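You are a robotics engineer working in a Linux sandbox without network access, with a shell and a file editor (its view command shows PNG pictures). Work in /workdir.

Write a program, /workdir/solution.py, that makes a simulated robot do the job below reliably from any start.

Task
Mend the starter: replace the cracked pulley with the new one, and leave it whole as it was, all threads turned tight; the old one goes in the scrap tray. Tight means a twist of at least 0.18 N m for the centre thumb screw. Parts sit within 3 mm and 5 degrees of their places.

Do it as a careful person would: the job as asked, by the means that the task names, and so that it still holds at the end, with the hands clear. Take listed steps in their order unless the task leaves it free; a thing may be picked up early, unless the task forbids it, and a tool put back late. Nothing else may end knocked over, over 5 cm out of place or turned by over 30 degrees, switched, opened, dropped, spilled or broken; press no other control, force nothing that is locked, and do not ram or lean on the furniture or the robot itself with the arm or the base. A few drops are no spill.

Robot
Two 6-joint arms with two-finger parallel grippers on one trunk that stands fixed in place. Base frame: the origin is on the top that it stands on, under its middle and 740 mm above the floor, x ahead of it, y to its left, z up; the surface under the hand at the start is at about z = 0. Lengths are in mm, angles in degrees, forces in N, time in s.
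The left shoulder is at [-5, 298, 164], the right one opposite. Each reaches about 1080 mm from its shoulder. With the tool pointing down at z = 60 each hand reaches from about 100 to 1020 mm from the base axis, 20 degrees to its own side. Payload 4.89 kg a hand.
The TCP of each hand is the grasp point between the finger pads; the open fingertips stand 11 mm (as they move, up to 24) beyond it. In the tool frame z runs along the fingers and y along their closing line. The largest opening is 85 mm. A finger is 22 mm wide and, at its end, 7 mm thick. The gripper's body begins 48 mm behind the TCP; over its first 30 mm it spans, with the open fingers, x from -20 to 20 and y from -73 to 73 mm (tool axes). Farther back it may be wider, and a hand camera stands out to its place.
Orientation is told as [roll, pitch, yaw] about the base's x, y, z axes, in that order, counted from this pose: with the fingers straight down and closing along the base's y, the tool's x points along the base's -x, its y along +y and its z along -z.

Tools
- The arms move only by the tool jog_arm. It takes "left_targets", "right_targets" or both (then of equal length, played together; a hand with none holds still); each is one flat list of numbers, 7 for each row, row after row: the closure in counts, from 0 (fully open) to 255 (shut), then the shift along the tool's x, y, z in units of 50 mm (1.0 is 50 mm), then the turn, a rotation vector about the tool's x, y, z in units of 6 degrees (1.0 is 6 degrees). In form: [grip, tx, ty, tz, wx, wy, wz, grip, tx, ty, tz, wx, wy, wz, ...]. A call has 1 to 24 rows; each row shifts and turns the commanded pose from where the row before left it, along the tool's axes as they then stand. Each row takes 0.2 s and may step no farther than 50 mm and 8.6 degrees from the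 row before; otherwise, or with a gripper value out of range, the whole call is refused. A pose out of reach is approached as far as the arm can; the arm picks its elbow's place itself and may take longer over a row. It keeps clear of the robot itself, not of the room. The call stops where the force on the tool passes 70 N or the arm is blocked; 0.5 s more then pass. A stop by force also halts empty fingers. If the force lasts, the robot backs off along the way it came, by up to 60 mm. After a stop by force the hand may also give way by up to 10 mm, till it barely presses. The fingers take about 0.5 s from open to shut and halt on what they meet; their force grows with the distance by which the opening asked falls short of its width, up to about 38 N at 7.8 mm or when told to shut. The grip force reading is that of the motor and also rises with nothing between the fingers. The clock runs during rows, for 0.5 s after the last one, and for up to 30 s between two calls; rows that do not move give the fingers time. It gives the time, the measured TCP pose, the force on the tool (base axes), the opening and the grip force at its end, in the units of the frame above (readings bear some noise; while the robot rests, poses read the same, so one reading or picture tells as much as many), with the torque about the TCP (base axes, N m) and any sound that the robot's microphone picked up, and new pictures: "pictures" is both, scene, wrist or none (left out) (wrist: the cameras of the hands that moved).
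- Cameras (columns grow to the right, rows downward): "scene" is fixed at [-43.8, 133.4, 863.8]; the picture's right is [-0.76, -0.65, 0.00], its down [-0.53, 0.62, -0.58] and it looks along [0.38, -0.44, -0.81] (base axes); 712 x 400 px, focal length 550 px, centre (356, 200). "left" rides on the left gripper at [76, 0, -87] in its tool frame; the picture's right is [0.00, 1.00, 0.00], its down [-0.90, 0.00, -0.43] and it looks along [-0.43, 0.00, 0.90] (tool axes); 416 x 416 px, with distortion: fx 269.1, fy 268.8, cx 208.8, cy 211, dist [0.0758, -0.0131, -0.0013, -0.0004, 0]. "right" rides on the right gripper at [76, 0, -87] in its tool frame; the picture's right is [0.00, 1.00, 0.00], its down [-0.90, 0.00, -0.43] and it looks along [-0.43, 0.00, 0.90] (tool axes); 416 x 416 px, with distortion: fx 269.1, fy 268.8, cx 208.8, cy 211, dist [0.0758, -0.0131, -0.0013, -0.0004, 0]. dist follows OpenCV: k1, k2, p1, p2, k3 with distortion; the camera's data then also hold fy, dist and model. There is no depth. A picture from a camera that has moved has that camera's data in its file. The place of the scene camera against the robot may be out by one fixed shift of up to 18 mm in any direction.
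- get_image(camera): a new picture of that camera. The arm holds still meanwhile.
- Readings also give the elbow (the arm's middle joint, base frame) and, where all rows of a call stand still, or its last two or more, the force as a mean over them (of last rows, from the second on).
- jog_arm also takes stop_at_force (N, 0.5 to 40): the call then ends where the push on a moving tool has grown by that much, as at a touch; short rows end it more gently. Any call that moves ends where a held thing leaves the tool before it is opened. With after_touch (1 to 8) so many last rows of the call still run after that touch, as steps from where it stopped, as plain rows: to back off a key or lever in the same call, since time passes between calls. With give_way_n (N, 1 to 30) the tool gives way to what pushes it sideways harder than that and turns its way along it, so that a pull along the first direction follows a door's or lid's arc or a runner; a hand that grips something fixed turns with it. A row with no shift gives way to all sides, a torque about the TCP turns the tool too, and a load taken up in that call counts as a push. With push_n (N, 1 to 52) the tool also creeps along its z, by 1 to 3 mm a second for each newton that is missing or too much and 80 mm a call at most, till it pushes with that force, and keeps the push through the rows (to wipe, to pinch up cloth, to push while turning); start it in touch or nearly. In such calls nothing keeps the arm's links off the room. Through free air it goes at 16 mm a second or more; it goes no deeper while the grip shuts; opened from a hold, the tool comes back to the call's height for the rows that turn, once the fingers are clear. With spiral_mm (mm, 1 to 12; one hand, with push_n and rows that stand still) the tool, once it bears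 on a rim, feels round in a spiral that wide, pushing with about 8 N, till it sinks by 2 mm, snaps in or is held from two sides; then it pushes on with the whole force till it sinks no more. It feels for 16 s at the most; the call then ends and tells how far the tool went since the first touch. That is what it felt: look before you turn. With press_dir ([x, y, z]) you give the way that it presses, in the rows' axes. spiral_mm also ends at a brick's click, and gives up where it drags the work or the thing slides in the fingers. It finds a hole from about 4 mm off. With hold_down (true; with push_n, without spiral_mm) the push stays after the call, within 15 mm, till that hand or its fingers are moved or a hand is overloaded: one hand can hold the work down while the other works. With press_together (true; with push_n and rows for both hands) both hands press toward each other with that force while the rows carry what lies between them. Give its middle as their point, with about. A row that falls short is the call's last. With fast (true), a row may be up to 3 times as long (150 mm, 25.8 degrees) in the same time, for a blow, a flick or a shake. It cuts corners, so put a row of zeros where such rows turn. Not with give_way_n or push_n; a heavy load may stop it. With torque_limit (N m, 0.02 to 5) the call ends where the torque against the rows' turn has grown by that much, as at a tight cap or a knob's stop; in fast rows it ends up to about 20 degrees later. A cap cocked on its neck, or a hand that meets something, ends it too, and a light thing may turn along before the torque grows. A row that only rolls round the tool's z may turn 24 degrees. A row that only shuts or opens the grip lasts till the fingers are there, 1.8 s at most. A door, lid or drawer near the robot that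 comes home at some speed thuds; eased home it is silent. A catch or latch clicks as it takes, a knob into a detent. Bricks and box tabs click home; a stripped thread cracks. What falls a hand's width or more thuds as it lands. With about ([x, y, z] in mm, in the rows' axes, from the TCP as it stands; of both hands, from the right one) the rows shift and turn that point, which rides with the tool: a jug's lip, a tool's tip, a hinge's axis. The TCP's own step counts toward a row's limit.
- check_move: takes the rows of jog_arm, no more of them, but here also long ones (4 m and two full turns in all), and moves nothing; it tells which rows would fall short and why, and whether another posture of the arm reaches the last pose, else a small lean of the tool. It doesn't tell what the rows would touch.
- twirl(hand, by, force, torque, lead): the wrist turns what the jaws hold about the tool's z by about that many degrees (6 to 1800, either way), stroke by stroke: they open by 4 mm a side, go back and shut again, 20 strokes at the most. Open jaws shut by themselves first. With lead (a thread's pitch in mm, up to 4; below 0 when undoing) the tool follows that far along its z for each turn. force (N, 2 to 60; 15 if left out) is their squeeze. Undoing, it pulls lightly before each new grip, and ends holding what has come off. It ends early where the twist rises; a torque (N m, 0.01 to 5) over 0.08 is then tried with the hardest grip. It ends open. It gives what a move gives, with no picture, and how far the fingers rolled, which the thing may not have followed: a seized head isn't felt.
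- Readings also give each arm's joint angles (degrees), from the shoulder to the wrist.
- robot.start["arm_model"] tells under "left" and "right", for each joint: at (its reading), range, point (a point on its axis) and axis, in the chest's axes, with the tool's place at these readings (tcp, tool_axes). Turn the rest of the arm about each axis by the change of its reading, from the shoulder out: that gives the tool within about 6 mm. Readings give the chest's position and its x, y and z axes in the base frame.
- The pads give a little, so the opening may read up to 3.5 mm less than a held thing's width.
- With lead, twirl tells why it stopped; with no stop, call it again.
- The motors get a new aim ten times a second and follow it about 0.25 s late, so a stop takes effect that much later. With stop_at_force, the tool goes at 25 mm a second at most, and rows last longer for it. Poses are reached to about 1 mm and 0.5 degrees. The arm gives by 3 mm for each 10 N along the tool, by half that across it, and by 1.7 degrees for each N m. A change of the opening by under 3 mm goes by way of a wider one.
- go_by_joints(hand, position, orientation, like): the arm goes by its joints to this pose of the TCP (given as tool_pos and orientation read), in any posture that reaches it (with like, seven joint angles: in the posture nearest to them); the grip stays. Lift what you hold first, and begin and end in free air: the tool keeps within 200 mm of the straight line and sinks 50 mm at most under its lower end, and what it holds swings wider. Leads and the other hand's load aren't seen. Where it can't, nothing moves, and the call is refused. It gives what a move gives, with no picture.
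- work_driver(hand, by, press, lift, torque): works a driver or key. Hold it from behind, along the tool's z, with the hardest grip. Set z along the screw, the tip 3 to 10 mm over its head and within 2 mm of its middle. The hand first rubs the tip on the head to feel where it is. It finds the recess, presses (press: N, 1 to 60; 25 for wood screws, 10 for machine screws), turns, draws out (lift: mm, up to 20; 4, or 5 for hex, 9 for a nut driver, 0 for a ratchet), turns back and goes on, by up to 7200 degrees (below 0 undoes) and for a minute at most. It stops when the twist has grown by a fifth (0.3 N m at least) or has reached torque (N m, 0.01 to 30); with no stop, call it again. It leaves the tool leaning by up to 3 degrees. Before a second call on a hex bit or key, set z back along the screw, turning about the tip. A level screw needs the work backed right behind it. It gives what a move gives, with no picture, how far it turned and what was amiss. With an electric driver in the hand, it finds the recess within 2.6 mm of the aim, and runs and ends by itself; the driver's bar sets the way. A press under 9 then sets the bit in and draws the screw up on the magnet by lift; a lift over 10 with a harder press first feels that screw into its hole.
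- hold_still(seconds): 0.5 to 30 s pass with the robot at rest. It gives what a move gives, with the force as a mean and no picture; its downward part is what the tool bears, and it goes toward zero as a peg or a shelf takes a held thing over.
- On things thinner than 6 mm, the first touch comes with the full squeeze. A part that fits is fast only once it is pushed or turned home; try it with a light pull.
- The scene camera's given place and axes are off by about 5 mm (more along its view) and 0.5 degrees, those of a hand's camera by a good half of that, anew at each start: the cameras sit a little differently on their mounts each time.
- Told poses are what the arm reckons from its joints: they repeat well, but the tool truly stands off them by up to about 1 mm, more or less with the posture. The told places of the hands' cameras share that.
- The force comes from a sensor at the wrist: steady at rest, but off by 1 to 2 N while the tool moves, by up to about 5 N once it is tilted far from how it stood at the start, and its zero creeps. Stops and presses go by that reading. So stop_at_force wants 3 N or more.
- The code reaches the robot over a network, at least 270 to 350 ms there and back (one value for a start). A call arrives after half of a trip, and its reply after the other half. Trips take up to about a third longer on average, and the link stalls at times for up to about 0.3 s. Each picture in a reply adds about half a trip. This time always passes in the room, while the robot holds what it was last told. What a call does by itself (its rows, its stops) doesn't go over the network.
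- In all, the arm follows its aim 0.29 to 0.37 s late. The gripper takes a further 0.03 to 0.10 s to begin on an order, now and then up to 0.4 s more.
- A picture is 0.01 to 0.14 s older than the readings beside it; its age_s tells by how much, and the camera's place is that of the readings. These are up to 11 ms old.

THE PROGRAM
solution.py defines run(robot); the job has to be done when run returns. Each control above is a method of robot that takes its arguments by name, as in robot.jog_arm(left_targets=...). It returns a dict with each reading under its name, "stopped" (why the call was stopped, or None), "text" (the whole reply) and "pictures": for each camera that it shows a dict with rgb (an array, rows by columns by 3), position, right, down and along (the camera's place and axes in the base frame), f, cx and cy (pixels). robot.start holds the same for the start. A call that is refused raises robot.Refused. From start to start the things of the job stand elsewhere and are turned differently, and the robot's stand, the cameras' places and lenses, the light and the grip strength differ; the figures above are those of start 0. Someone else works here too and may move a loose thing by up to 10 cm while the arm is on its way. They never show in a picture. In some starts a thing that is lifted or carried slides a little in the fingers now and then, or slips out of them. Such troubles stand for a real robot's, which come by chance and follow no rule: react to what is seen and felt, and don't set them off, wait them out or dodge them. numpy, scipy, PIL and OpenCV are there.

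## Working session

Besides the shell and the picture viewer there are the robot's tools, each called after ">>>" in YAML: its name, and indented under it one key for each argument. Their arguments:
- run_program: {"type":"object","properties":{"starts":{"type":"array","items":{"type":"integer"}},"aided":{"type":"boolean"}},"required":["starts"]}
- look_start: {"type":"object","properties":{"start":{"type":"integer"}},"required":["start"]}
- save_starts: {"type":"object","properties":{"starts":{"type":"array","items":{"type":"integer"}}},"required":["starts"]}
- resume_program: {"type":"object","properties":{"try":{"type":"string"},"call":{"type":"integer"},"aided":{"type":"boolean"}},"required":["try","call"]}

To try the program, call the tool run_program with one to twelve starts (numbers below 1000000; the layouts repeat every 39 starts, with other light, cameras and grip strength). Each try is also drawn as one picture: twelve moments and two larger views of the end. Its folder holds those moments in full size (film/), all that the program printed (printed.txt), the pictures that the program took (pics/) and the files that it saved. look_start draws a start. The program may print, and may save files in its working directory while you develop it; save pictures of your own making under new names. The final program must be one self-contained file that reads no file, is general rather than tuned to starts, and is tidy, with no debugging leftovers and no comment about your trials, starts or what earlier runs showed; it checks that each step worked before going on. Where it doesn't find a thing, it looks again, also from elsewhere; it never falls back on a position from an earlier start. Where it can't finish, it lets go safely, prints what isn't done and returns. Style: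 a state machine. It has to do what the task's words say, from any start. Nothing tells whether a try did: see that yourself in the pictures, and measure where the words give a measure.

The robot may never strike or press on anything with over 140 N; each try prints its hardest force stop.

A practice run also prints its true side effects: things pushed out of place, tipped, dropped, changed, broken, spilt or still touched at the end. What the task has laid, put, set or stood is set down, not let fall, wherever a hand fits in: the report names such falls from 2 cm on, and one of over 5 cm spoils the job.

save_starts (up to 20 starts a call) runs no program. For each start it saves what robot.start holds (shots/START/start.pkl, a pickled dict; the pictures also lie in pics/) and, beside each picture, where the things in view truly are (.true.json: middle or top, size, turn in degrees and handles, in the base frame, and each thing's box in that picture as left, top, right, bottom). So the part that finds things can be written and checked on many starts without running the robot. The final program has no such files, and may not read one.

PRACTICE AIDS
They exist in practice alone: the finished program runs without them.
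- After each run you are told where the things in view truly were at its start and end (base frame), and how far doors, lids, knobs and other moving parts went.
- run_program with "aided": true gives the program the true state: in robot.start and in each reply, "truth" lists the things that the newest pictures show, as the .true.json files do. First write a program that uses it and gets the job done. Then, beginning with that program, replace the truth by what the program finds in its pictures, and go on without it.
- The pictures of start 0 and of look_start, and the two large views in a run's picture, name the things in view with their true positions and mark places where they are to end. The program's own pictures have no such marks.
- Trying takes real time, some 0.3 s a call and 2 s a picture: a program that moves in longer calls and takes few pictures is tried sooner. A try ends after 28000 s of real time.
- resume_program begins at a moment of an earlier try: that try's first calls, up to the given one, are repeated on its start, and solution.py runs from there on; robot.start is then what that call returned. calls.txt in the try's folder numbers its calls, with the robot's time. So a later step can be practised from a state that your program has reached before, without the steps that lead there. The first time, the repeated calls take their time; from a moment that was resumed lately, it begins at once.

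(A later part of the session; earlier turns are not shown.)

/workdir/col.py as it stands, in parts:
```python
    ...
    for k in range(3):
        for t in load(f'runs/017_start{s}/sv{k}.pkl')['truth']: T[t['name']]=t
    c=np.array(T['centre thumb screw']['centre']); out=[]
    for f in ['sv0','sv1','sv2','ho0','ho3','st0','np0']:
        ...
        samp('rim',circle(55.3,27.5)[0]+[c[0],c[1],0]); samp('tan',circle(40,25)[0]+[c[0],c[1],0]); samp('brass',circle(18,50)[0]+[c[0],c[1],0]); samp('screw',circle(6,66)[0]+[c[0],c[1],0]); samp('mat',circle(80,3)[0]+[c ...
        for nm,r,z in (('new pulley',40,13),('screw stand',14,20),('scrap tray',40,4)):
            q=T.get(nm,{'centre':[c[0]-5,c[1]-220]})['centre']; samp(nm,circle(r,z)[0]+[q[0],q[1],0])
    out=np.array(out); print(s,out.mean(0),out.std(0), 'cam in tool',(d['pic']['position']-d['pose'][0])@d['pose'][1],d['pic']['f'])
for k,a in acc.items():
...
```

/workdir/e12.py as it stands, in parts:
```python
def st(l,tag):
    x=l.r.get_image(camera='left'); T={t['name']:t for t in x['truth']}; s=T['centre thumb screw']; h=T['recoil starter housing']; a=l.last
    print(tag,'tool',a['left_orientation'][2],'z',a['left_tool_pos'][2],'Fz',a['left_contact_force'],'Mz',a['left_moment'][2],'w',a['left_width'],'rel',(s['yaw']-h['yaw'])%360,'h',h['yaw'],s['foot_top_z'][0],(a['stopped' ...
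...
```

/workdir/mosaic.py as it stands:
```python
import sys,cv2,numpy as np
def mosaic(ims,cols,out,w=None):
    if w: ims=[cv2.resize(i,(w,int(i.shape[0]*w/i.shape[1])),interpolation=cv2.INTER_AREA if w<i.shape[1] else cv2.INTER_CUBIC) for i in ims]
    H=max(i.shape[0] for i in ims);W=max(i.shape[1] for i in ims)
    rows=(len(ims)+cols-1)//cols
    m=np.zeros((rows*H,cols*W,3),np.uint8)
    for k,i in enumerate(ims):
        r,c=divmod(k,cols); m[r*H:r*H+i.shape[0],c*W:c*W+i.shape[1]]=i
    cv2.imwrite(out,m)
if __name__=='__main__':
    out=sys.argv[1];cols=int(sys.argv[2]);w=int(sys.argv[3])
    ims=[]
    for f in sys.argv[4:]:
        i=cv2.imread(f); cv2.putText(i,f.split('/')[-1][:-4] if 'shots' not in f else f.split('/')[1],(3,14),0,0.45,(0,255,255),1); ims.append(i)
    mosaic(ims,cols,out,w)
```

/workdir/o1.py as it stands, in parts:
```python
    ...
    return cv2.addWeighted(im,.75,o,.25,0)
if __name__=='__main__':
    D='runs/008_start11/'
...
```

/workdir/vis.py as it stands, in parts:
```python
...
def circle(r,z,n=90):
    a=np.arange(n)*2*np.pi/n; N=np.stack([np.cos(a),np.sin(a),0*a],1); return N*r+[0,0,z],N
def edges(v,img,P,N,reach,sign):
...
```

```bash
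mkdir -p /workdir/src; cd /workdir; cat > src/a_head.py <<'E'
"""Mend the recoil starter: swap the cracked pulley for the new one and close it up again.

The left arm does the work on the starter, the right arm takes the old pulley to the scrap tray.
Everything is found by fitting the parts' outlines to the pictures of the hand cameras.
Lengths are in mm, angles in degrees, forces in N.
"""
import math
from dataclasses import dataclass

import cv2
import numpy as np
from scipy.ndimage import gaussian_filter1d
from scipy.spatial.transform import Rotation


class Trouble(Exception):
    """A step has not worked and cannot be put right where it happened."""


# ---------------------------------------------------------------- geometry

def pose(position=(0, 0, 0), yaw=0.0):
    """The 4 x 4 pose of something upright."""
    out = np.eye(4)
    out[:3, :3] = Rotation.from_euler('z', yaw, degrees=True).as_matrix()
    out[:3, 3] = position
    return out


def nudged(frame, change):
    """A pose shifted along, and turned about, its own axes."""
    step = np.eye(4)
    step[:3, :3] = Rotation.from_rotvec(np.radians(change[3:6])).as_matrix()
    step[:3, 3] = change[:3]
    return frame @ step


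def carried_by(frame, points):
    return np.asarray(points, float) @ frame[:3, :3].T + frame[:3, 3]


def yaw_of(frame):
    return math.degrees(math.atan2(frame[1, 0] - frame[0, 1], frame[0, 0] + frame[1, 1]))


def tilt_of(frame):
    return math.degrees(math.acos(min(1.0, frame[2, 2])))


def wrapped(angle, period=360.0):
    return (angle + period / 2) % period - period / 2


def heading(angle):
    return np.array([math.cos(math.radians(angle)), math.sin(math.radians(angle)), 0.0])


def gap(a, b):
    """The level distance between two points."""
    return math.hypot(a[0] - b[0], a[1] - b[1])


E
cat > src/b_models.py <<'E'
# ---------------------------------------------------------------- the parts

# Colours are measured against the bench's own colour.  An edge is known by the mix of
# red, green and blue in which the material stands out from what lies beside it.
BLUE, RED, BROWN = (-1, 0, 1), (1, -1, 0), (1, 0, -1)
WHITE, LIGHT, DARK = (0.6, 0, 0.4), (0.4, 0.4, 0.2), (-0.4, -0.4, -0.2)

# An edge shows always, only where its wall faces the camera, or only where it faces away.
ALWAYS, FACING, AVERTED = 0, 1, -1


def edge_rows(points, normals, colour, shows):
    """One row for each sample of an edge: point, normal out of the material, colour, showing."""
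    return np.hstack([points, normals, np.tile([*colour, shows], (len(points), 1))])


def arc(radius, z, colour, shows=ALWAYS, centre=(0, 0), span=(0, 360), hole=False):
    length = math.radians(span[1] - span[0]) * radius
    count = max(4, round(4.5 * math.sqrt(length * (span[1] - span[0]) / 360)))
    normals = np.array([heading(span[0] + (i + 0.5) / count * (span[1] - span[0])) for i in range(count)])
    return edge_rows(normals * radius + [centre[0], centre[1], z], -normals if hole else normals, colour, shows)


def sides(corners, z, colour, shows=ALWAYS, spacing=1.5):
    """Straight edges from corner to corner, the material being on their left."""
    rows = []
    for a, b in zip(np.array(corners[:-1], float), np.array(corners[1:], float)):
        length = np.linalg.norm(b - a)
        along = (b - a) / length
        steps = np.linspace(0.6 * spacing, length - 0.6 * spacing, max(2, round(length / spacing)))
        points = np.column_stack([a + steps[:, None] * along, np.full(len(steps), z)])
        rows.append(edge_rows(points, np.tile([along[1], -along[0], 0], (len(steps), 1)), colour, shows))
    return np.vstack(rows)


def box(x, y):
    return [(x, y), (-x, y), (-x, -y), (x, -y), (x, y)]


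@dataclass(eq=False)
class Part:
    """A thing of the job.  Its frame is at its foot, on its axis (a pawl's: on its hole)."""
    name: str
    edges: np.ndarray
    hue: str            # its colour class
    patch: tuple        # height, radius on which the hue is found, radius on which it is not
    period: float       # the turn after which it looks the same; 0 if round
    radius: float
    height: float


def housing_edges(g=(57.0, 24.5, 67.5, 24.5, 7.5, 3.0)):
    rows = []
    for angle in (-90, 30, 150):
        lug = g[2] * heading(angle)
        rows += [arc(g[0], g[1], BLUE, AVERTED, span=(angle + 12, angle + 108)),
                 arc(g[4], g[3], BLUE, AVERTED, lug, (angle - 110, angle + 110)),
                 arc(g[5], g[3], BLUE, ALWAYS, lug, hole=True)]
    return np.vstack(rows)


def pulley_edges(colour, g=(48.0, 13.0, 12.7, 3.05, 7.6)):
    rows = [arc(g[0], g[1], colour, AVERTED, span=(a, a + 90)) for a in (0, 90, 180, 270)]
    for s in (1, -1):
        slot = [(s * 7.4, s * g[3]), (s * g[2], s * g[3]), (s * g[2], -s * g[3]), (s * 7.4, -s * g[3])]
        rows += [sides(slot, 22, LIGHT, spacing=1.0), arc(g[4], 22, LIGHT, span=(s * 90 - 55, s * 90 + 55), hole=True)]
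    return np.vstack(rows)


def pawl_edges(g=(6.0, 3.0)):
    outline = [(0, -6), (8.3, -5.6), (17.2, -8.9), (19.8, -5.8), (13.3, 2.2), (1.2, 5.9)]
    return np.vstack([sides(outline, 10, RED, AVERTED), arc(g[0], 10, RED, AVERTED, span=(80, 270)),
                      sides(outline, 0, RED, FACING, 3.0), arc(g[0], 0, RED, FACING, span=(80, 270)),
                      arc(g[1], 10, RED, hole=True)])


HOUSING = Part('housing', housing_edges(), 'blue', (24, 55, 85), 120, 76, 63)
NEW_PULLEY = Part('new pulley', pulley_edges(WHITE), 'white', (13, 40, 62), 180, 48, 32)
OLD_PULLEY = Part('cracked pulley', pulley_edges(BROWN), 'brown', (13, 40, 62), 180, 48, 32)
PAWL = Part('pawl', pawl_edges(), 'red', (8, 3, 19), 360, 21, 10)
PLATE = Part('friction plate', np.vstack([arc(25, 14, BROWN, AVERTED, span=(0, 180)), arc(25, 14, BROWN, AVERTED, span=(180, 360)), arc(3.3, 7, LIGHT, hole=True)]),
             'brass', (12, 19, 36), 0, 25, 14)
SCREW = Part('thumb screw', np.vstack([arc(12.7, 31, DARK, AVERTED), arc(12.7, 12, DARK, FACING)]),
             'black', (25, 7, 24), 0, 13, 31)
STAND = Part('screw stand', np.vstack([sides(box(30, 22), 20, BROWN, AVERTED, 5), arc(3.5, 20, LIGHT, hole=True)]),
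             'brown', (20, 15, 50), 180, 38, 20)
TRAY = Part('scrap tray', sides(box(75, 75), 28, RED, AVERTED, 10), 'red', (16, 62, 120), 90, 106, 28)


E
cat > src/c_vision.py <<'E'
# ---------------------------------------------------------------- seeing

def fingertip_depth(width):
    """How far the fingertips stand beyond the TCP at an opening."""
    return float(np.interp(width, [0, 18, 26, 41, 55, 68, 85], [24.6, 24.8, 24.3, 22.9, 20.4, 17.2, 11.3]))


def bench_colour(rgb):
    """The middle colour of a picture's green pixels."""
    rgb = rgb.reshape(-1, 3).astype(float)
    green = rgb[(rgb[:, 1] > 1.015 * np.maximum(rgb[:, 0], rgb[:, 2])) & (rgb[:, 1] > 60)]
    green = green if len(green) > 2000 else rgb
    return np.median(green / (green[:, 1:2] + 1), axis=0) * np.median(green[:, 1])


class View:
    """A picture of a hand camera, with the hand as it stood.

    `mount` is the correction of the camera's told place, `held` the part in the fingers and its pose.
    """

    def __init__(self, picture, bench, mount, hand, width, held=None):
        self.lens = (picture['f'], picture.get('fy', picture['f']), picture['cx'], picture['cy'])
        self.dist = picture.get('dist', np.zeros(5))
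        self.image = ((picture['rgb'] + 3.0) / bench).astype(np.float32)
        u, _, vt = np.linalg.svd(np.array([picture['right'], picture['down'], picture['along']]).T)
        self.told = pose(picture['position'])
        self.told[:3, :3] = u @ vt
        self.camera = nudged(self.told, mount)
        self.hand, self.width, self.held = hand, width, held

    def project(self, points, camera=None):
        camera = self.camera if camera is None else camera
        local = (points - camera[:3, 3]) @ camera[:3, :3]
        depth = np.maximum(local[..., 2], 1.0)
        x, y = np.clip(local[..., 0] / depth, -1.5, 1.5), np.clip(local[..., 1] / depth, -1.5, 1.5)
        k1, k2, p1, p2, k3 = self.dist
        r2 = x * x + y * y
        gain = 1 + r2 * (k1 + r2 * (k2 + r2 * k3))
        fx, fy, cx, cy = self.lens
        return np.stack([fx * (x * gain + 2 * p1 * x * y + p2 * (r2 + 2 * x * x)) + cx,
                         fy * (y * gain + p1 * (r2 + 2 * y * y) + 2 * p2 * x * y) + cy], axis=-1)

    def sample(self, pixels, image=None):
        """The picture's values at an array (rows x columns x 2) of pixel positions."""
        return cv2.remap(self.image if image is None else image, pixels.astype(np.float32), None,
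                         cv2.INTER_LINEAR, borderMode=cv2.BORDER_REPLICATE)

    def sees(self, points, past_load=True):
        """Which points lie in the picture, hidden neither by the gripper nor by what it holds."""
        pixels = self.project(points)
        rows, columns = self.image.shape[:2]
        clear = ((pixels > 2) & (pixels < [columns - 3, rows - 3])).all(axis=-1)
        to_hand = np.linalg.inv(self.hand)
        eye, local = carried_by(to_hand, self.camera[:3, 3]), carried_by(to_hand, points)
        tip = -fingertip_depth(self.width) - 1.5
        for x in (-20, -12, 0, 12):
            share = (x - eye[0]) / np.maximum(local[..., 0] - eye[0], 1e-6)
            y, z = np.abs(eye[1] + share * (local[..., 1] - eye[1])), eye[2] + share * (local[..., 2] - eye[2])
            finger = (z > (tip if x > -20 else tip + 36)) & (y > self.width / 2 - 2.5) & (y < self.width / 2 + 11 + 0.8 * (z - tip - 8).clip(0))
            clear &= ~((share < 1) & (finger | (z > 36)))
        if self.held is not None and past_load:
            part, frame = self.held
            middle = carried_by(frame, [7, -2, 0] if part is PAWL else [0, 0, 0])
            reach = 15 if part is PAWL else part.radius + 2
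            for z in (middle[2], middle[2] + 0.4 * part.height, middle[2] + min(part.height, 0.5 * part.radius + 12)):
                share = (z - self.camera[2, 3]) / (points[..., 2] - self.camera[2, 3])
                crossing = self.camera[:2, 3] + share[..., None] * (points[..., :2] - self.camera[:2, 3])
                clear &= (share > 1) | (np.linalg.norm(crossing - middle[:2], axis=-1) > reach)
        return clear

    def hue(self, name):
        """A picture of how surely each pixel is of a colour class, from 0 to 1."""
        red, green, blue = np.moveaxis(np.log(cv2.GaussianBlur(self.image, (0, 0), 0.8)), -1, 0)
        u, v = red - green, blue - green
        margins = {
            'bench': lambda: np.minimum(0.5 + (0.1 - np.hypot(u, v)) / 0.06, (green + 1.0) / 0.3),
            'blue': lambda: (v - u - 0.2) / 0.3,
            'red': lambda: (u + 0.3 * v - 0.6) / 0.3,
            'brown': lambda: np.minimum((u - v - 0.25) / 0.2, (0.85 - u) / 0.2),
            'brass': lambda: np.minimum(np.maximum((u - v - 0.2) / 0.2, (green - 0.3) / 0.1), (0.6 - u) / 0.2),
            'white': lambda: np.minimum(np.minimum((u + v - 0.06) / 0.1, (0.35 - np.abs(u - v)) / 0.1), (green + 0.45) / 0.3),
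            'black': lambda: (-0.45 - np.maximum(red, blue)) / 0.25,
        }
        return margins[name]().clip(0, 1)

    def plan(self, name, grid, z):
        """A colour class laid out on a level grid of points, and where that grid is seen."""
        points = np.dstack([grid, np.full(grid.shape[:2], float(z))])
        seen = self.sees(points)
        return self.sample(self.project(points), self.hue(name)) * seen, seen

    def showing(self, part, frame):
        """The rows of a part's edges that should show, were it at that pose."""
        points = carried_by(frame, part.edges[:, :3])
        facing = ((self.camera[:3, 3] - points) * (part.edges[:, 3:6] @ frame[:3, :3].T)).sum(axis=1)
        in_hand = self.held is not None and self.held[0] is part and gap(self.held[1][:3, 3], frame[:3, 3]) < 25 \
            and abs(self.held[1][2, 3] - frame[2, 3]) < 15
        return part.edges[(facing * part.edges[:, 9] >= 0) & self.sees(points, not in_hand)]

    def edges_near(self, rows, frame, reach):
        """For each edge sample: the nearby pixel where the picture has such an edge, its normal, its strength."""
        points, normals = carried_by(frame, rows[:, :3]), rows[:, 3:6] @ frame[:3, :3].T
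        pixels = self.project(points)
        along = self.project(points + 0.1 * np.cross(frame[:3, 2], normals)) - pixels
        across = along[:, ::-1] * [1, -1] / np.linalg.norm(along, axis=1, keepdims=True)
        across *= np.sign(((self.project(points + 0.1 * normals) - pixels) * across).sum(axis=1, keepdims=True))
        offsets = np.arange(-reach - 2, reach + 2.01, 0.25)
        profile = (self.sample(pixels[:, None] + offsets[:, None] * across[:, None]) * rows[:, None, 6:9]).sum(axis=2)
        slope = -4 * gaussian_filter1d(profile, 2.5, axis=1, order=1)
        before, at, after = slope[:, 7:-9], slope[:, 8:-8], slope[:, 9:-7]
        peaks = at * (at >= before) * (at > after)
        best = (np.arange(len(rows)), (peaks * np.exp(-0.7 * (offsets[8:-8] / reach) ** 2)).argmax(axis=1))
        curve = np.minimum(before[best] - 2 * at[best] + after[best], -1e-9)
        found = offsets[8:-8][best[1]] + 0.25 * np.clip(0.5 * (before[best] - after[best]) / curve, -1, 1)
        return pixels + found[:, None] * across, across, peaks[best]


@dataclass
class Fit:
    frame: np.ndarray
    quality: float      # the share of the showing edge samples that are met in the pictures
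    cover: float        # the share of all edge samples that show, in the best picture
    mount: np.ndarray


ON_A_SURFACE = (30, 30, 0.5, 0, 0, 30)
EDGE_STRENGTH = 0.035


def refine(views, part, frame, freedom=ON_A_SURFACE, axes=None, mount_freedom=(0,) * 6, reaches=(4, 3, 2, 2)):
    """Least-squares fit of a part's edges to pictures.

    `freedom` is how far each of the six coordinates may be off, in the frame `axes`; `mount_freedom` is the same for
    the camera.
    """
    axes = frame if axes is None else axes
    rest = np.linalg.inv(axes) @ frame
    spread = np.array([*freedom, *mount_freedom], float)
    spread[5] *= part.period > 0
    free = np.flatnonzero(spread)
    state = np.zeros(12)
    cameras = [view.camera for view in views]

    def misses(values):
        at = nudged(axes, values[:6]) @ rest
        return np.concatenate([((view.project(carried_by(at, rows[:, :3]), nudged(camera, values[6:])) - pixels) * across).sum(axis=1)
                               for view, camera, rows, pixels, across, _ in matches])

    for reach in reaches:
        matches = []
        frame = nudged(axes, state[:6]) @ rest
        for view, camera in zip(views, cameras):
            view.camera = nudged(camera, state[6:])
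            rows = view.showing(part, frame)
            if len(rows):
                matches.append((view, camera, rows, *view.edges_near(rows, frame, reach)))
            view.camera = camera
        if not matches:
            return Fit(frame, 0.0, 0.0, state[6:])
        strength = np.concatenate([match[5] for match in matches])
        for _ in range(3):
            miss = misses(state)
            slopes = np.column_stack([(misses(state + 0.01 * np.eye(12)[i]) - miss) / 0.01 for i in free])
            weight = (strength / EDGE_STRENGTH - 0.5).clip(0, 1) / (1 + (miss / (0.2 * reach)) ** 2) / 0.5 ** 2
            normal = slopes.T @ (weight[:, None] * slopes) + np.diag(spread[free] ** -2)
            state[free] -= np.linalg.solve(normal, slopes.T @ (weight * miss) + state[free] / spread[free] ** 2)
    met = (np.abs(misses(state)) < 0.9) & (strength > EDGE_STRENGTH)
    cover = max(len(match[2]) for match in matches) / len(part.edges)
    refine.last = (matches, misses(state), strength)
    return Fit(nudged(axes, state[:6]) @ rest, float(met.mean()), cover, state[6:])


def search(view, part, frame, shift, turn, step, turn_step):
    """The pose near `frame` at which the part's edges have the most contrast, by trying all on a grid."""
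    image = cv2.GaussianBlur(view.image, (0, 0), max(0.5, 0.4 * step * view.lens[0] / np.linalg.norm(view.camera[:3, 3] - frame[:3, 3])))
    offsets = np.arange(-round(shift / step), round(shift / step) + 1) * step
    shifts = np.array([(x, y, 0) for x in offsets for y in offsets])
    turns = np.arange(-round(turn / turn_step), round(turn / turn_step) + 1) * turn_step if part.period else [0]
    best, best_score = frame, -np.inf
    for angle in turns:
        turned = nudged(frame, [0, 0, 0, 0, 0, angle])
        rows = view.showing(part, turned)
        if len(rows) == 0:
            continue
        inside, outside = (view.sample(view.project(carried_by(turned, rows[:, :3] + side * rows[:, 3:6]) + shifts[:, None]), image)
                           for side in (-max(step, 1.0), max(step, 1.0)))
        score = ((inside - outside) * rows[:, 6:9]).sum(axis=2).clip(-0.1, 0.3).sum(axis=1) / (len(rows) + 5)
        if score.max() > best_score:
            best, best_score = pose(shifts[score.argmax()]) @ turned, score.max()
    return best


def level_grid(centre, half, step):
    offsets = np.arange(-half, half + step / 2, step)
    return np.dstack(np.meshgrid(centre[0] + offsets, centre[1] + offsets, indexing='ij'))


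def candidates(view, part, centre, half, z):
    """Places within `half` of a centre where a patch of the part's colour and size lies, the likeliest first."""
    height, inner, outer = part.patch
    step = min(3.0, inner / 2)
    grid = level_grid(centre, half + outer, step)
    hue, seen = view.plan(part.hue, grid, z + height)
    distance = np.linalg.norm(level_grid((0, 0), step * math.ceil(outer / step + 1), step), axis=2)

    def ring_mean(radius, least):
        ring = (np.abs(distance - radius) < step).astype(np.float32)
        total, count = (cv2.filter2D(a.astype(np.float32), -1, ring, borderType=cv2.BORDER_CONSTANT) for a in (hue, seen))
        return total / np.maximum(count, least * ring.sum())

    score = cv2.GaussianBlur(ring_mean(inner, 0.7) - ring_mean(outer, 0.3), (0, 0), 0.3 * (outer - inner) / step / 2)
    peaks = np.argwhere((score == cv2.dilate(score, np.ones((9, 9)))) & (score > 0.2))
    return [grid[i, j] for i, j in sorted(peaks, key=lambda ij: -score[ij[0], ij[1]])[:4]]


def match(view, part, frame, shift, turn):
    """Fit a part that lies within a shift and a turn of a pose."""
    if shift > 3:
        frame = search(view, part, frame, shift, turn, 2.0, min(12.0, 180 / part.radius))
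        turn = turn if part.period == 180 else min(turn, 12)
    return refine([view], part, search(view, part, frame, 2.4, turn, 0.8, min(6.0, 120 / part.radius)))


def discover(view, part, centre, half, z):
    """All fits of a part that stands at height z within `half` of a centre, the best first."""
    fits = [match(view, part, pose([x, y, z]), 10, part.period / 2) for x, y in candidates(view, part, centre, half, z)]
    return sorted(fits, key=lambda fit: -fit.quality * min(1.0, fit.cover / 0.5))


E
cat > t1.py <<'E'
import pickle,time,sys
for f in ('a_head','b_models','c_vision'): exec(open(f'/workdir/src/{f}.py').read())
np.set_printoptions(suppress=True,linewidth=200,precision=2)
def load(f): return pickle.load(open(f,'rb'))
def mkview(f,bench=None,mount=np.zeros(6),width=85,held=None):
    d=load(f); h=np.eye(4); h[:3,:3]=d['pose'][1]@np.diag([-1.,1,-1]); h[:3,3]=d['pose'][0]
    v=View(d['pic'],bench_colour(d['pic']['rgb']) if bench is None else bench,mount,h,width,held); v.rgb=d['pic']['rgb']; v.truth={t['name']:t for t in d['truth'] or []}; return v
def draw(v,items,k=2):
    im=cv2.resize(v.rgb[:,:,::-1],None,fx=k,fy=k,interpolation=cv2.INTER_CUBIC)
    for part,fr in items:
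        rows=v.showing(part,fr)
        if not len(rows): continue
        px,ac,st=v.edges_near(rows,fr,2); uv=v.project(carried_by(fr,rows[:,:3])); ok=(st>EDGE_STRENGTH)&(np.linalg.norm(px-uv,axis=1)<0.9)
        for p,o in zip(uv,ok): cv2.circle(im,tuple(np.round(((p+.5)*k-.5)*16).astype(int)),14,(0,255,0) if o else (255,0,255),-1,cv2.LINE_AA,4)
    return im
S=[0,1,3,4,5,6,7,8,10,13,14,15]
if __name__=='__main__':
  for s in S:
    V=[mkview(f'runs/017_start{s}/sv{k}.pkl') for k in range(3)]; T={}
    for v in V: T.update(v.truth)
    for part,nm,z in ((HOUSING,'centre thumb screw',3),(NEW_PULLEY,'new pulley',0),(STAND,'screw stand',0),(TRAY,'scrap tray',0)):
        o=f'{s} {part.name[:8]:8s}'; t0=time.time()
        c=T.get(nm,{'centre':[210,-640]})['centre']
        for v in V:
            F=discover(v,part,(250,-250),450,z)
            o+=' | '+' '.join(f'({gap(f.frame[:3,3],c):.0f} q{f.quality:.2f} c{f.cover:.2f})' for f in F[:2])
        print(o,f'{time.time()-t0:.1f}s')
E
python3 t1.py
```

```text
0 housing  |  | (5 q0.68 c0.67) | (4 q0.92 c0.72) (252 q0.30 c0.68) 0.6s
0 new pull | (5 q1.00 c0.73) (457 q0.27 c0.54) | (3 q1.00 c0.75) (336 q0.38 c0.73) | (3 q1.00 c0.79) (333 q0.51 c0.64) 1.3s
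0 screw st | (4 q1.00 c0.67) (334 q0.41 c1.00) | (3 q1.00 c0.67) (212 q0.48 c0.67) | (2 q1.00 c0.67) (289 q0.38 c0.67) 0.8s
0 scrap tr |  |  | (3 q1.00 c0.47) 0.2s
1 housing  |  | (2 q0.65 c0.70) (226 q0.53 c0.20) | (3 q0.78 c0.74) (249 q0.26 c0.37) 0.6s
1 new pull | (2 q1.00 c0.73) (325 q0.29 c0.77) | (3 q1.00 c0.77) (310 q0.42 c0.64) | (322 q0.49 c0.60) (418 q0.41 c0.54) 1.4s
1 screw st | (2 q1.00 c0.67) (212 q0.50 c0.67) | (3 q1.00 c0.67) (217 q0.56 c0.86) | (5 q1.00 c0.52) (364 q0.45 c0.52) 0.8s
1 scrap tr |  |  | (1 q1.00 c0.47) 0.2s
3 housing  |  | (6 q0.56 c0.42) | (0 q0.75 c0.70) (362 q0.45 c0.25) 0.5s
3 new pull | (2 q1.00 c0.64) (401 q0.30 c1.00) | (2 q1.00 c0.73) (312 q0.37 c0.66) | (1 q1.00 c0.77) (481 q0.56 c0.58) 1.4s
3 screw st | (3 q1.00 c0.86) (380 q0.45 c0.81) | (1 q1.00 c0.86) (279 q0.72 c0.51) | (0 q1.00 c1.00) (249 q0.60 c0.67) 0.8s
3 scrap tr |  |  | (4 q1.00 c0.27) 0.2s
4 housing  |  | (2 q0.55 c0.68) (266 q0.41 c0.20) | (2 q0.82 c0.72) (269 q0.26 c0.37) 0.6s
4 new pull | (2 q1.00 c0.73) (300 q0.29 c0.77) | (2 q1.00 c0.78) (296 q0.31 c0.73) | (4 q1.00 c0.45) (289 q0.40 c0.49) 1.4s
4 screw st | (0 q1.00 c0.67) (380 q0.44 c0.68) | (1 q1.00 c0.67) (216 q0.57 c0.67) | (3 q1.00 c0.62) (199 q0.38 c0.67) 0.8s
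4 scrap tr |  |  | (2 q1.00 c0.47) 0.2s
5 housing  | (4 q0.82 c0.33) | (4 q0.83 c0.71) | (1 q0.79 c0.88) (243 q0.29 c0.42) 0.6s
5 new pull | (3 q1.00 c0.75) (269 q0.30 c0.70) | (1 q1.00 c0.83) (383 q0.47 c0.73) | (374 q0.68 c0.40) (512 q0.39 c0.55) 1.2s
5 screw st | (5 q1.00 c0.67) (207 q0.50 c0.67) | (3 q1.00 c0.67) (232 q0.64 c0.67) | (349 q0.57 c0.56) (216 q0.33 c0.86) 0.6s
5 scrap tr |  | (3 q0.80 c0.17) | (6 q0.89 c0.75) 0.2s
6 housing  |  | (5 q0.95 c0.69) | (2 q0.89 c0.74) (285 q0.34 c0.32) 0.5s
6 new pull | (3 q1.00 c0.73) (389 q0.29 c0.55) | (1 q1.00 c0.78) (304 q0.44 c0.73) | (2 q1.00 c0.64) (326 q0.56 c0.38) 1.2s
6 screw st | (4 q1.00 c0.67) (209 q0.50 c0.67) | (2 q1.00 c0.67) (178 q0.55 c0.81) | (3 q1.00 c0.67) (346 q0.61 c0.52) 0.7s
6 scrap tr |  |  | (0 q1.00 c0.47) 0.2s
7 housing  | (13 q0.23 c0.14) | (2 q0.73 c0.70) (270 q0.26 c0.23) | (1 q0.84 c0.77) (269 q0.34 c0.17) 0.6s
7 new pull | (2 q1.00 c0.67) (429 q0.33 c0.58) | (2 q1.00 c0.77) (485 q0.46 c0.63) | (562 q0.54 c0.60) (455 q0.46 c0.59) 1.3s
7 screw st | (1 q1.00 c0.67) (323 q0.40 c0.67) | (1 q1.00 c0.67) (185 q0.43 c0.67) | (210 q0.48 c0.67) (369 q0.38 c0.67) 0.7s
7 scrap tr |  | (110 q0.05 c0.37) (8 q0.00 c0.00) | (2 q0.98 c0.75) 0.2s
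8 housing  | (13 q0.29 c0.13) (79 q0.10 c0.36) | (3 q0.74 c0.69) | (3 q0.80 c0.76) (228 q0.21 c0.41) 0.7s
8 new pull | (3 q1.00 c0.73) (328 q0.22 c0.77) | (3 q1.00 c0.81) (315 q0.32 c0.59) | (281 q0.53 c0.57) (411 q0.44 c0.59) 1.2s
8 screw st | (4 q1.00 c0.67) (209 q0.50 c0.67) | (4 q1.00 c0.67) (219 q0.43 c0.67) | (286 q0.50 c0.67) (162 q0.44 c0.43) 0.8s
8 scrap tr |  | (5 q1.00 c0.02) (107 q0.05 c0.37) | (3 q1.00 c0.75) 0.2s
10 housing  |  | (4 q0.75 c0.43) (307 q0.38 c0.14) | (4 q0.89 c0.70) (350 q0.64 c0.35) 0.6s
10 new pull | (353 q0.54 c0.52) (326 q0.40 c0.64) | (3 q1.00 c0.73) (359 q0.41 c0.73) | (3 q1.00 c0.55) (354 q0.42 c0.77) 1.5s
10 screw st | (5 q1.00 c0.86) (430 q0.84 c0.51) | (5 q1.00 c0.86) (213 q0.57 c0.67) | (6 q1.00 c1.00) (203 q0.64 c0.67) 0.8s
10 scrap tr |  |  | (4 q0.94 c0.30) 0.1s
13 housing  | (6 q0.46 c0.14) | (1 q0.85 c0.70) (249 q0.44 c0.19) | (2 q0.91 c0.77) (248 q0.56 c0.34) 0.6s
13 new pull | (1 q1.00 c0.73) (374 q0.25 c0.77) | (2 q1.00 c0.77) (366 q0.45 c0.58) | (3 q1.00 c0.53) (417 q0.47 c0.33) 1.3s
13 screw st | (2 q1.00 c0.67) (206 q0.50 c0.67) | (2 q1.00 c0.67) (188 q0.66 c0.46) | (373 q0.41 c0.62) (184 q0.24 c0.67) 0.7s
13 scrap tr |  | (8 q1.00 c0.02) (110 q0.05 c0.37) | (1 q0.96 c0.75) 0.2s
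14 housing  |  | (0 q0.55 c0.70) | (3 q0.81 c0.74) (291 q0.39 c0.18) 0.5s
14 new pull | (2 q1.00 c0.73) (289 q0.30 c0.77) | (3 q1.00 c0.78) (302 q0.29 c0.73) | (6 q0.94 c0.58) (410 q0.40 c0.59) 1.3s
14 screw st | (1 q1.00 c0.67) (329 q0.51 c0.81) | (3 q1.00 c0.67) (226 q0.63 c0.43) | (6 q0.88 c0.67) (235 q0.40 c0.67) 0.7s
14 scrap tr |  |  | (3 q0.96 c0.47) 0.1s
15 housing  |  | (1 q0.82 c0.68) | (2 q0.85 c0.73) (272 q0.53 c0.39) 0.4s
15 new pull | (3 q1.00 c0.43) (427 q0.26 c0.55) | (3 q1.00 c0.75) (447 q0.15 c0.35) | (4 q1.00 c0.30) (442 q0.52 c0.73) 1.0s
15 screw st | (2 q1.00 c0.67) (381 q0.62 c0.51) | (1 q1.00 c0.67) (222 q0.44 c0.86) | (2 q1.00 c0.67) (254 q0.64 c0.67) 0.7s
15 scrap tr |  |  | (5 q1.00 c0.40) 0.1s
```

```bash
cd /workdir; cat > t2.py <<'E'
from t1 import *
from scipy.optimize import least_squares
import os
g=np.array([57.0, 24.5, 67.5, 24.5, 7.5, 3.0])
D=[]
for s in S:
    V=[mkview(f'runs/017_start{s}/ho{k}.pkl') for k in range(5) if os.path.exists(f'runs/017_start{s}/ho{k}.pkl')]
    c=V[0].truth['centre thumb screw']['centre']; yaw=V[0].truth['recoil starter housing']['yaw']
    f=match(V[0],HOUSING,pose([c[0],c[1],3]),8,60).frame
    D.append((s,V,f,c,yaw))
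def sameshape(g):
    global arc
    return housing_edges(g)
base=housing_edges(g)
def edges_for(g):
    rows=[]
    for angle in (-90,30,150):
        lug=g[2]*heading(angle)
        for r0,r,z,cen,span,sh,hole in ((57,g[0],g[1],(0,0,0),(angle+12,angle+108),AVERTED,False),(7.5,g[4],g[3],lug,(angle-110,angle+110),AVERTED,False),(3,g[5],g[3],lug,(0,360),ALWAYS,True)):
            e=arc(r0,z,BLUE,sh,(0,0),span,hole); e[:,:2]=e[:,:2]*r/r0+np.array(cen[:2]); rows.append(e)
    return np.vstack(rows)
for it in range(3):
    HOUSING.edges=edges_for(g); obs=[]; x0=[]
    for s,V,f,c,yaw in D:
        F=refine(V,HOUSING,f,(30,30,.01,0,0,30),mount_freedom=(3,3,3,.3,.3,.3),reaches=(8,6,4,3,2,2)); m,miss,st=refine.last
        i=0; o=[]
        for v,cam,rows,px,ac,stv in m:
            ok=(stv>EDGE_STRENGTH)&(np.abs(miss[i:i+len(rows)])<1.5); i+=len(rows)
            idx=np.array([np.flatnonzero((HOUSING.edges==r).all(1))[0] for r in rows]); o.append((v,idx[ok],px[ok],ac[ok]))
        obs.append((F,o))
        if it==2: print(s,'q %.2f'%F.quality,F.frame[:2,3]-c[:2],'%.2f'%wrapped(yaw_of(F.frame)-yaw,120),F.mount,'rms %.2f'%np.median(np.abs(miss)))
    def res(x):
        E=edges_for(x[:6]); out=[]
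        for k,(F,o) in enumerate(obs):
            y=x[6+9*k:15+9*k]; fr=nudged(F.frame,[y[0],y[1],0,0,0,y[2]])
            for v,idx,px,ac in o: out.append(((v.project(carried_by(fr,E[idx,:3]),nudged(v.told,F.mount+y[3:]))-px)*ac).sum(1))
            out.append((F.mount+y[3:])/[2,2,2,.2,.2,.2]*0.4)
        return np.concatenate(out)
    r=least_squares(res,np.r_[g,np.zeros(9*len(obs))],loss='soft_l1',f_scale=0.3,max_nfev=6); g=r.x[:6]; print(g,np.median(np.abs(r.fun)))
from mosaic import mosaic
ims=[]
for (s,V,f,c,yaw),(F,o) in list(zip(D,obs))[1:3]:
    for v in V[:3]:
        v.camera=nudged(v.told,F.mount); ims.append(draw(v,[(HOUSING,F.frame)]))
mosaic(ims,3,'v/m3.png',640)
E
time python3 t2.py
```

```text
[57.79 22.56 67.79 22.22  7.99  2.58] 0.15428735150861822
[58.15 20.53 68.09 20.29  8.1   2.57] 0.15578508384407638
0 q 1.00 [0.17 0.67] 0.14 [-1.08 -0.03 -0.43 -0.1   0.05 -0.1 ] rms 0.15
1 q 0.41 [4.78 2.68] -1.27 [11.9  -2.63 -0.61 -0.53 -2.76  0.43] rms 0.86
3 q 1.00 [ 0.2  -0.17] -0.02 [ 0.92  1.35  0.47  0.2  -0.08 -0.01] rms 0.16
4 q 1.00 [-0.56 -0.11] -0.42 [ 1.57  0.93  1.62 -0.15 -0.05  0.05] rms 0.13
5 q 0.98 [ 0.12 -0.35] -0.28 [-2.36 -2.5   1.2  -0.23  0.31  0.42] rms 0.16
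6 q 0.99 [0.76 0.59] -0.21 [ 1.08 -2.26 -1.68 -0.17  0.06 -0.02] rms 0.15
7 q 0.97 [0.72 0.01] 0.16 [ 2.32  1.81 -0.11  0.07 -0.16 -0.39] rms 0.18
8 q 1.00 [0.2  0.15] -0.40 [-1.5  -1.02 -0.27 -0.14 -0.09 -0.14] rms 0.13
10 q 0.42 [-5.42  4.27] 0.09 [-2.85  0.28 -0.87 -0.04  0.37  0.14] rms 0.68
13 q 1.00 [-0.05  0.06] -0.06 [-0.22 -0.66 -1.54  0.24  0.16  0.15] rms 0.16
14 q 0.98 [ 0.04 -0.14] 0.25 [-1.3  -2.94 -4.17  0.13  0.3  -0.15] rms 0.17
15 q 1.00 [ 0.39 -0.4 ] 0.11 [ 1.56  0.4   1.   -0.12  0.12  0.1 ] rms 0.14
[58.15 20.49 68.1  20.25  8.1   2.57] 0.15651095426691392
real	0m11.105s
user	0m13.448s
sys	0m0.320s
```

View /workdir/v/m3.png

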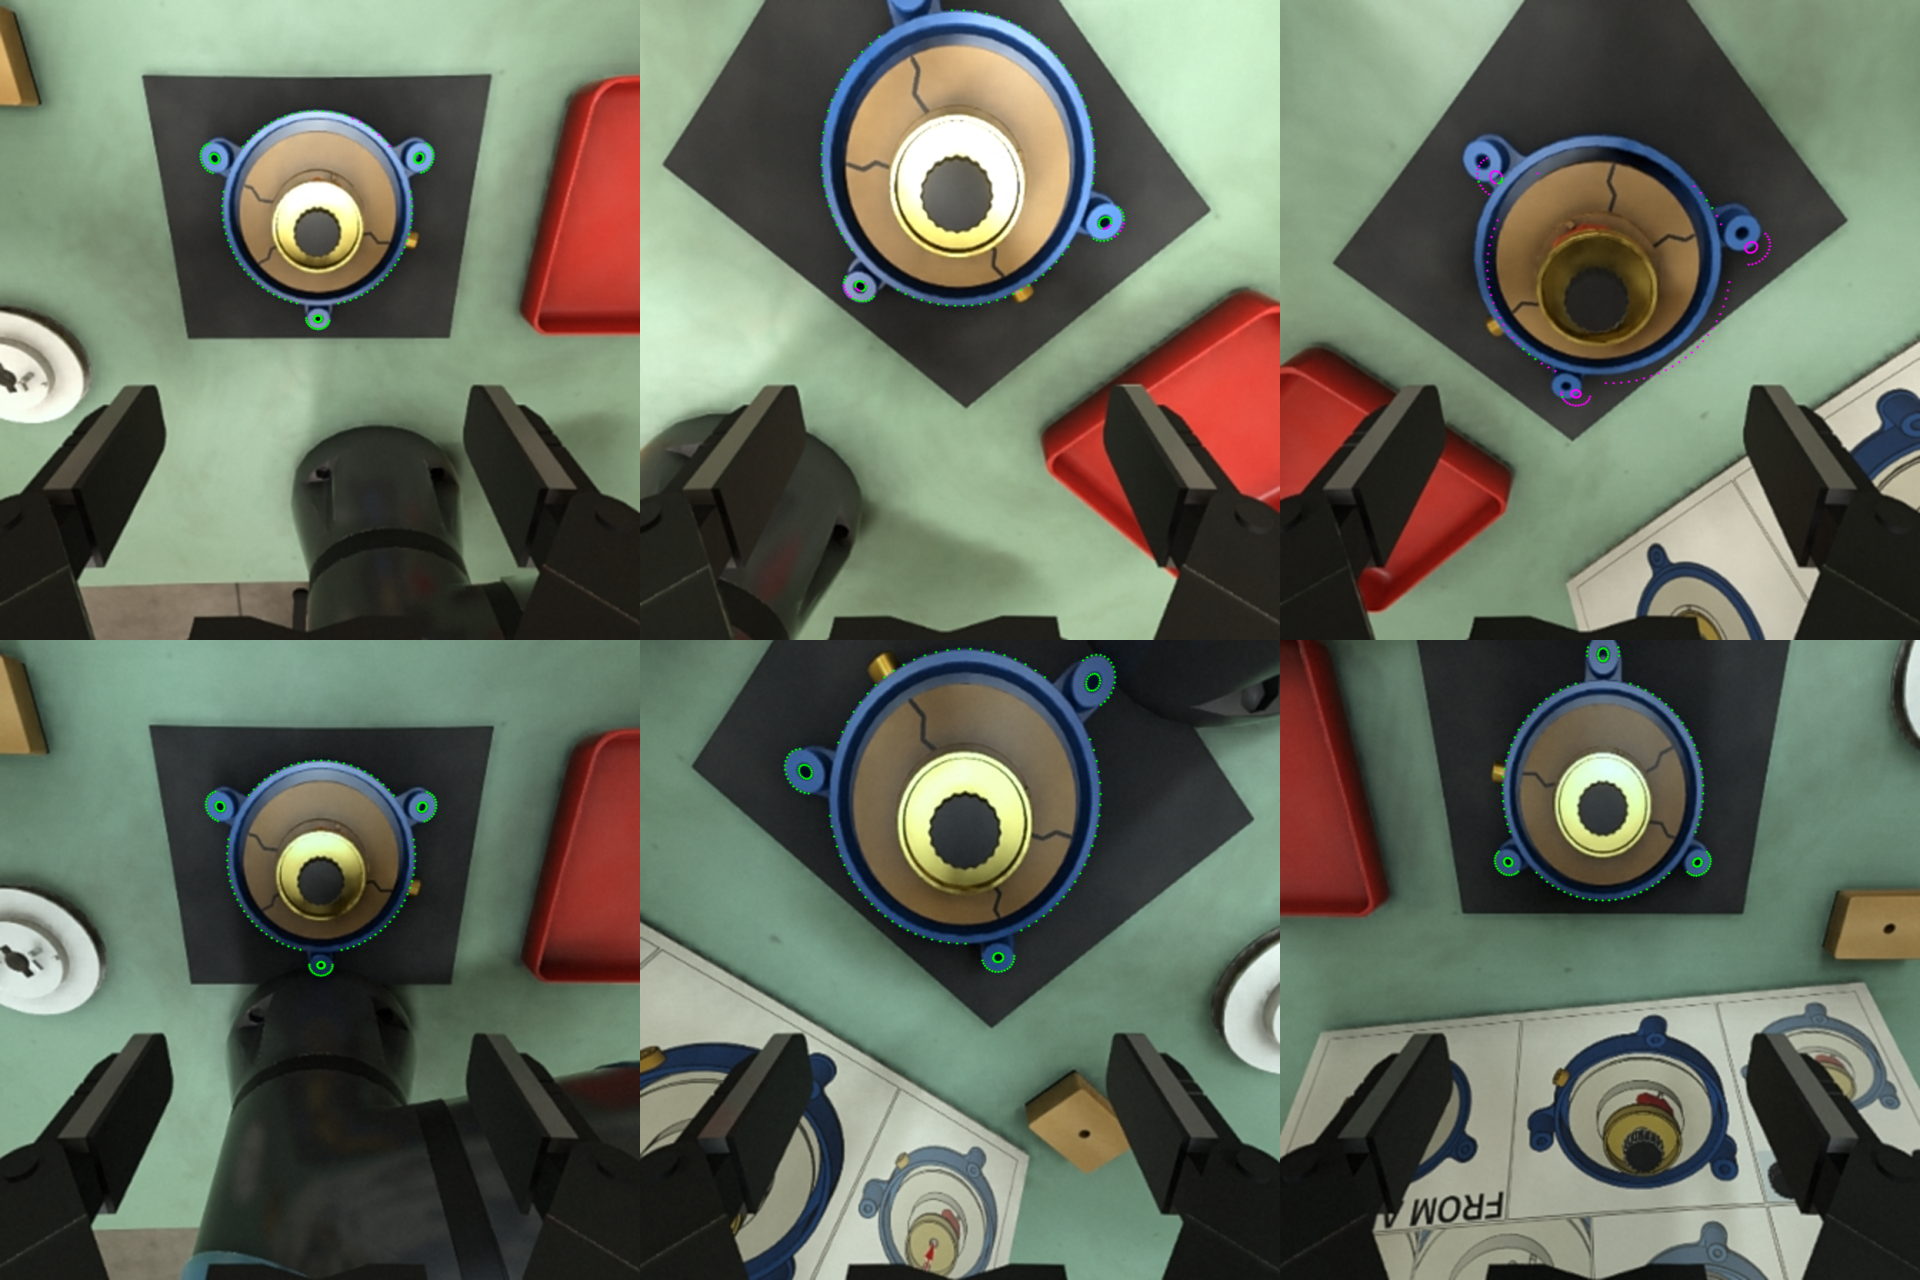

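```bash
cd /workdir; cat > t3.py <<'E'
from t1 import *
from scipy.optimize import least_squares
from scipy.sparse import lil_matrix
import os
def A(r0,r,z,col,sh,cen=(0,0),span=(0,360),hole=False):
    e=arc(r0,z,col,sh,(0,0),span,hole); e[:,:2]=e[:,:2]*r/r0+np.array(cen[:2]); return e
def hou(g):
    rows=[]
    for a in (-90,30,150):
        lug=g['lugc']*heading(a)
        rows+=[A(57,g['rimr'],g['rimz'],BLUE,AVERTED,span=(a+12,a+108)),A(7.5,g['lugr'],g['lugz'],BLUE,AVERTED,lug,(a-110,a+110)),A(3,g['lugh'],g['lugz'],BLUE,ALWAYS,lug,hole=True)]
    rows+=[A(13,g['scr'],63,DARK,AVERTED)]
    return np.vstack(rows)
def pul(g):
    e=pulley_edges(WHITE); out=e.copy(); fl=e[:,2]==13; out[fl,:2]*=g['flr']/48; out[fl,2]=g['flz']
    b=~fl&(np.abs(np.hypot(e[:,0],e[:,1])-7.6)<1e-6); out[b,:2]*=g['bore']/7.6
    sy=~fl&~b&(np.abs(e[:,4])>.9); out[sy,1]*=g['sy']/3.05; sx=~fl&~b&(np.abs(e[:,3])>.9); out[sx,0]*=g['sx']/12.7
    return out
def sta(g):
    e=sides(box(30,22),20,BROWN,AVERTED,5); e[:,0]*=g['stx']/30; e[:,1]*=g['sty']/22
    return np.vstack([e,A(3.5,g['sth'],20,LIGHT,ALWAYS,hole=True)])
g=dict(lugc=68,rimr=58,rimz=21,lugr=8,lugz=21,lugh=2.6,scr=12.7,flr=48,flz=13,bore=7.6,sy=3.05,sx=12.7,stx=30,sty=22,sth=3.5); K=list(g)
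M=[(HOUSING,hou,'centre thumb screw',3,['ho0','ho1','ho2','ho3','ho4','sv2']),(NEW_PULLEY,pul,'new pulley',0,['np0','sv0','sv1']),(STAND,sta,'screw stand',0,['st0','sv0','sv1','ho3','ho4'])]
for p,fn,*_ in M: p.edges=fn(g)
obs=[];F0=[]
for k,s in enumerate(S):
    T={}
    for j in range(3): T.update(mkview(f'runs/017_start{s}/sv{j}.pkl').truth)
    for m,(p,fn,nm,z,fs) in enumerate(M):
        c=T[nm]['centre']; fr=pose([c[0],c[1],z],T[nm]['yaw']); F0.append(fr)
        for f in fs:
            f=f'runs/017_start{s}/{f}.pkl'
            if not os.path.exists(f): continue
            v=mkview(f); F=match(v,p,fr,8,6); F=refine([v],p,F.frame,(30,30,5,0,0,30))
            if F.quality<0.75 or F.cover<0.4: print('skip',f,p.name,F.quality,F.cover); continue
            (mm,),miss,st=refine.last; _,cam,rows,px,ac,stv=mm
            ok=(stv>EDGE_STRENGTH)&(np.abs(miss)<1.5); idx=np.array([np.flatnonzero((p.edges==r).all(1))[0] for r in rows])
            obs.append((k,m,v,idx[ok],px[ok],ac[ok],f))
n=len(K)
def res(x,split=False):
    gg=dict(zip(K,x[:n])); E=[fn(gg) for p,fn,*_ in M]; out=[]
    for k,m,v,idx,px,ac,f in obs:
        y=x[n+18*k:n+18*k+18]; q=y[6+4*m:10+4*m]; fr=nudged(F0[3*k+m],[q[0],q[1],q[2],0,0,q[3]])
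        out.append(((v.project(carried_by(fr,E[m][idx,:3]),nudged(v.told,y[:6]))-px)*ac).sum(1))
    if split: return out
    for k in range(len(S)): y=x[n+18*k:n+18*k+18]; out.append(np.r_[y[:6]/[2,2,2,.2,.2,.2],y[8::4]/0.3]*0.4)
    return np.concatenate(out)
x=np.r_[[g[k] for k in K],np.zeros(18*len(S))]; J=lil_matrix((len(res(x)),len(x))); i=0
for k,m,v,idx,*_ in obs: J[i:i+len(idx),:n]=1; J[i:i+len(idx),n+18*k:n+18*k+18]=1; i+=len(idx)
for k in range(len(S)): J[i:i+9,n+18*k:n+18*k+18]=1; i+=9
from scipy.optimize._numdiff import approx_derivative,group_columns
G=group_columns(J)
for it in range(8):
    r=res(x); Jm=approx_derivative(res,x,method='2-point',abs_step=1e-3,sparsity=(J,G)).toarray(); w=1/(1+(r/(3 if it<2 else .5))**2); w[-9*len(S):]=1
    x=x-np.linalg.solve(Jm.T@(w[:,None]*Jm),Jm.T@(w*r))
print({k:round(v,2) for k,v in zip(K,x[:n])},np.median(np.abs(res(x))))
Y=x[n:].reshape(-1,18); print(Y); print(Y.mean(0)); print(Y.std(0))
pickle.dump({s:Y[k] for k,s in enumerate(S)},open('cal12.pkl','wb'))
E
time python3 t3.py
```

```text
skip runs/017_start0/ho3.pkl screw stand 0.0 0.0
skip runs/017_start0/ho4.pkl screw stand 1.0 0.07936507936507936
skip runs/017_start1/ho3.pkl screw stand 1.0 0.36507936507936506
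skip runs/017_start3/ho3.pkl screw stand 1.0 0.38095238095238093
skip runs/017_start4/ho3.pkl screw stand 0.0 0.0
skip runs/017_start5/ho3.pkl screw stand 1.0 0.015873015873015872
skip runs/017_start6/ho3.pkl screw stand 1.0 0.3968253968253968
skip runs/017_start7/ho3.pkl screw stand 1.0 0.2698412698412698
skip runs/017_start8/ho3.pkl screw stand 0.0 0.0
skip runs/017_start8/ho4.pkl screw stand 1.0 0.23809523809523808
skip runs/017_start10/sv0.pkl new pulley 0.0 0.0
skip runs/017_start10/ho3.pkl screw stand 1.0 0.38095238095238093
skip runs/017_start13/ho3.pkl screw stand 1.0 0.38095238095238093
skip runs/017_start14/ho3.pkl screw stand 0.88 0.3968253968253968
skip runs/017_start15/ho3.pkl screw stand 1.0 0.2698412698412698
{'lugc': np.float64(68.06), 'rimr': np.float64(58.13), 'rimz': np.float64(22.47), 'lugr': np.float64(8.11), 'lugz': np.float64(22.18), 'lugh': np.float64(2.55), 'scr': np.float64(12.39), 'flr': np.float64(48.01), 'flz': np.float64(13.17), 'bore': np.float64(7.51), 'sy': np.float64(3.07), 'sx': np.float64(12.57), 'stx': np.float64(29.97), 'sty': np.float64(22.03), 'sth': np.float64(3.37)} 0.15384197709451208
[[-0.65 -0.06 -1.09 -0.19 -0.1   0.03 -0.61  0.34 -0.23 -0.02 -1.14 -0.37  0.05  0.12 -0.84  0.17  0.13  0.09]
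 [ 2.62  2.62  3.83  0.02 -0.18  0.04 -0.08  0.58 -0.33 -0.01 -0.52  0.28  0.03  0.05 -0.04  0.59  0.29 -0.04]
 [ 1.05  0.32  1.89  0.13 -0.1  -0.07  0.18  0.15 -0.22  0.02 -0.39 -0.24  0.02 -0.3   0.38  0.16  0.22  0.02]
 [ 1.51 -0.04  4.02 -0.11 -0.03  0.05 -0.09 -0.57 -0.37 -0.42  0.19 -0.82  0.21  0.31  0.18 -0.57  0.25  0.01]
 [-1.69 -3.41  4.46 -0.09  0.2   0.21  0.35  0.15 -0.48 -0.11 -0.23 -0.49  0.11  0.23  0.28  0.12  0.45 -0.04]
 [ 1.19 -0.48 -5.13 -0.14 -0.02  0.13 -0.49  0.85 -0.48 -0.39  0.95  0.11  0.08  0.39 -0.4   0.33  0.34  0.05]
 [ 2.67  1.62  0.4   0.07 -0.28 -0.31 -0.02  0.69 -0.36  0.04 -0.53 -0.49  0.13  0.37 -0.09  0.54  0.21  0.03]
 [-1.15 -1.89  1.58 -0.15 -0.19 -0.12 -0.11  0.22 -0.42 -0.46  0.47 -0.9   0.09 -0.11 -0.31  0.37  0.45 -0.02]
 [ 2.55 -0.6  -4.84  0.14  0.07  0.09 -0.32 -1.99 -0.5  -0.06  0.61  1.63  0.22 -0.09 -0.3  -1.5   0.17 -0.08]
 [ 0.35 -0.46 -2.76  0.15  0.05  0.02 -0.08 -0.04 -0.42  0.02 -0.14 -0.23  0.13 -0.16  0.05 -0.1   0.2   0.03]
 [-0.59 -1.45 -7.44  0.1   0.07  0.02  0.13  0.02 -0.27  0.   -0.43  0.44  0.13  0.39  0.05  0.16  0.08  0.01]
 [ 1.58 -0.15  3.08 -0.01  0.07  0.23  0.39  0.37 -0.34 -0.03  0.29 -0.47  0.11  0.09  0.26  0.43  0.29 -0.03]]
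[ 0.79 -0.33 -0.17 -0.01 -0.04  0.03 -0.06  0.06 -0.37 -0.12 -0.07 -0.13  0.11  0.11 -0.06  0.06  0.26  0.  ]
[1.46 1.48 3.87 0.12 0.13 0.14 0.29 0.71 0.09 0.18 0.57 0.65 0.06 0.23 0.33 0.56 0.11 0.04]
real	0m10.116s
user	0m10.082s
sys	0m1.065s
```

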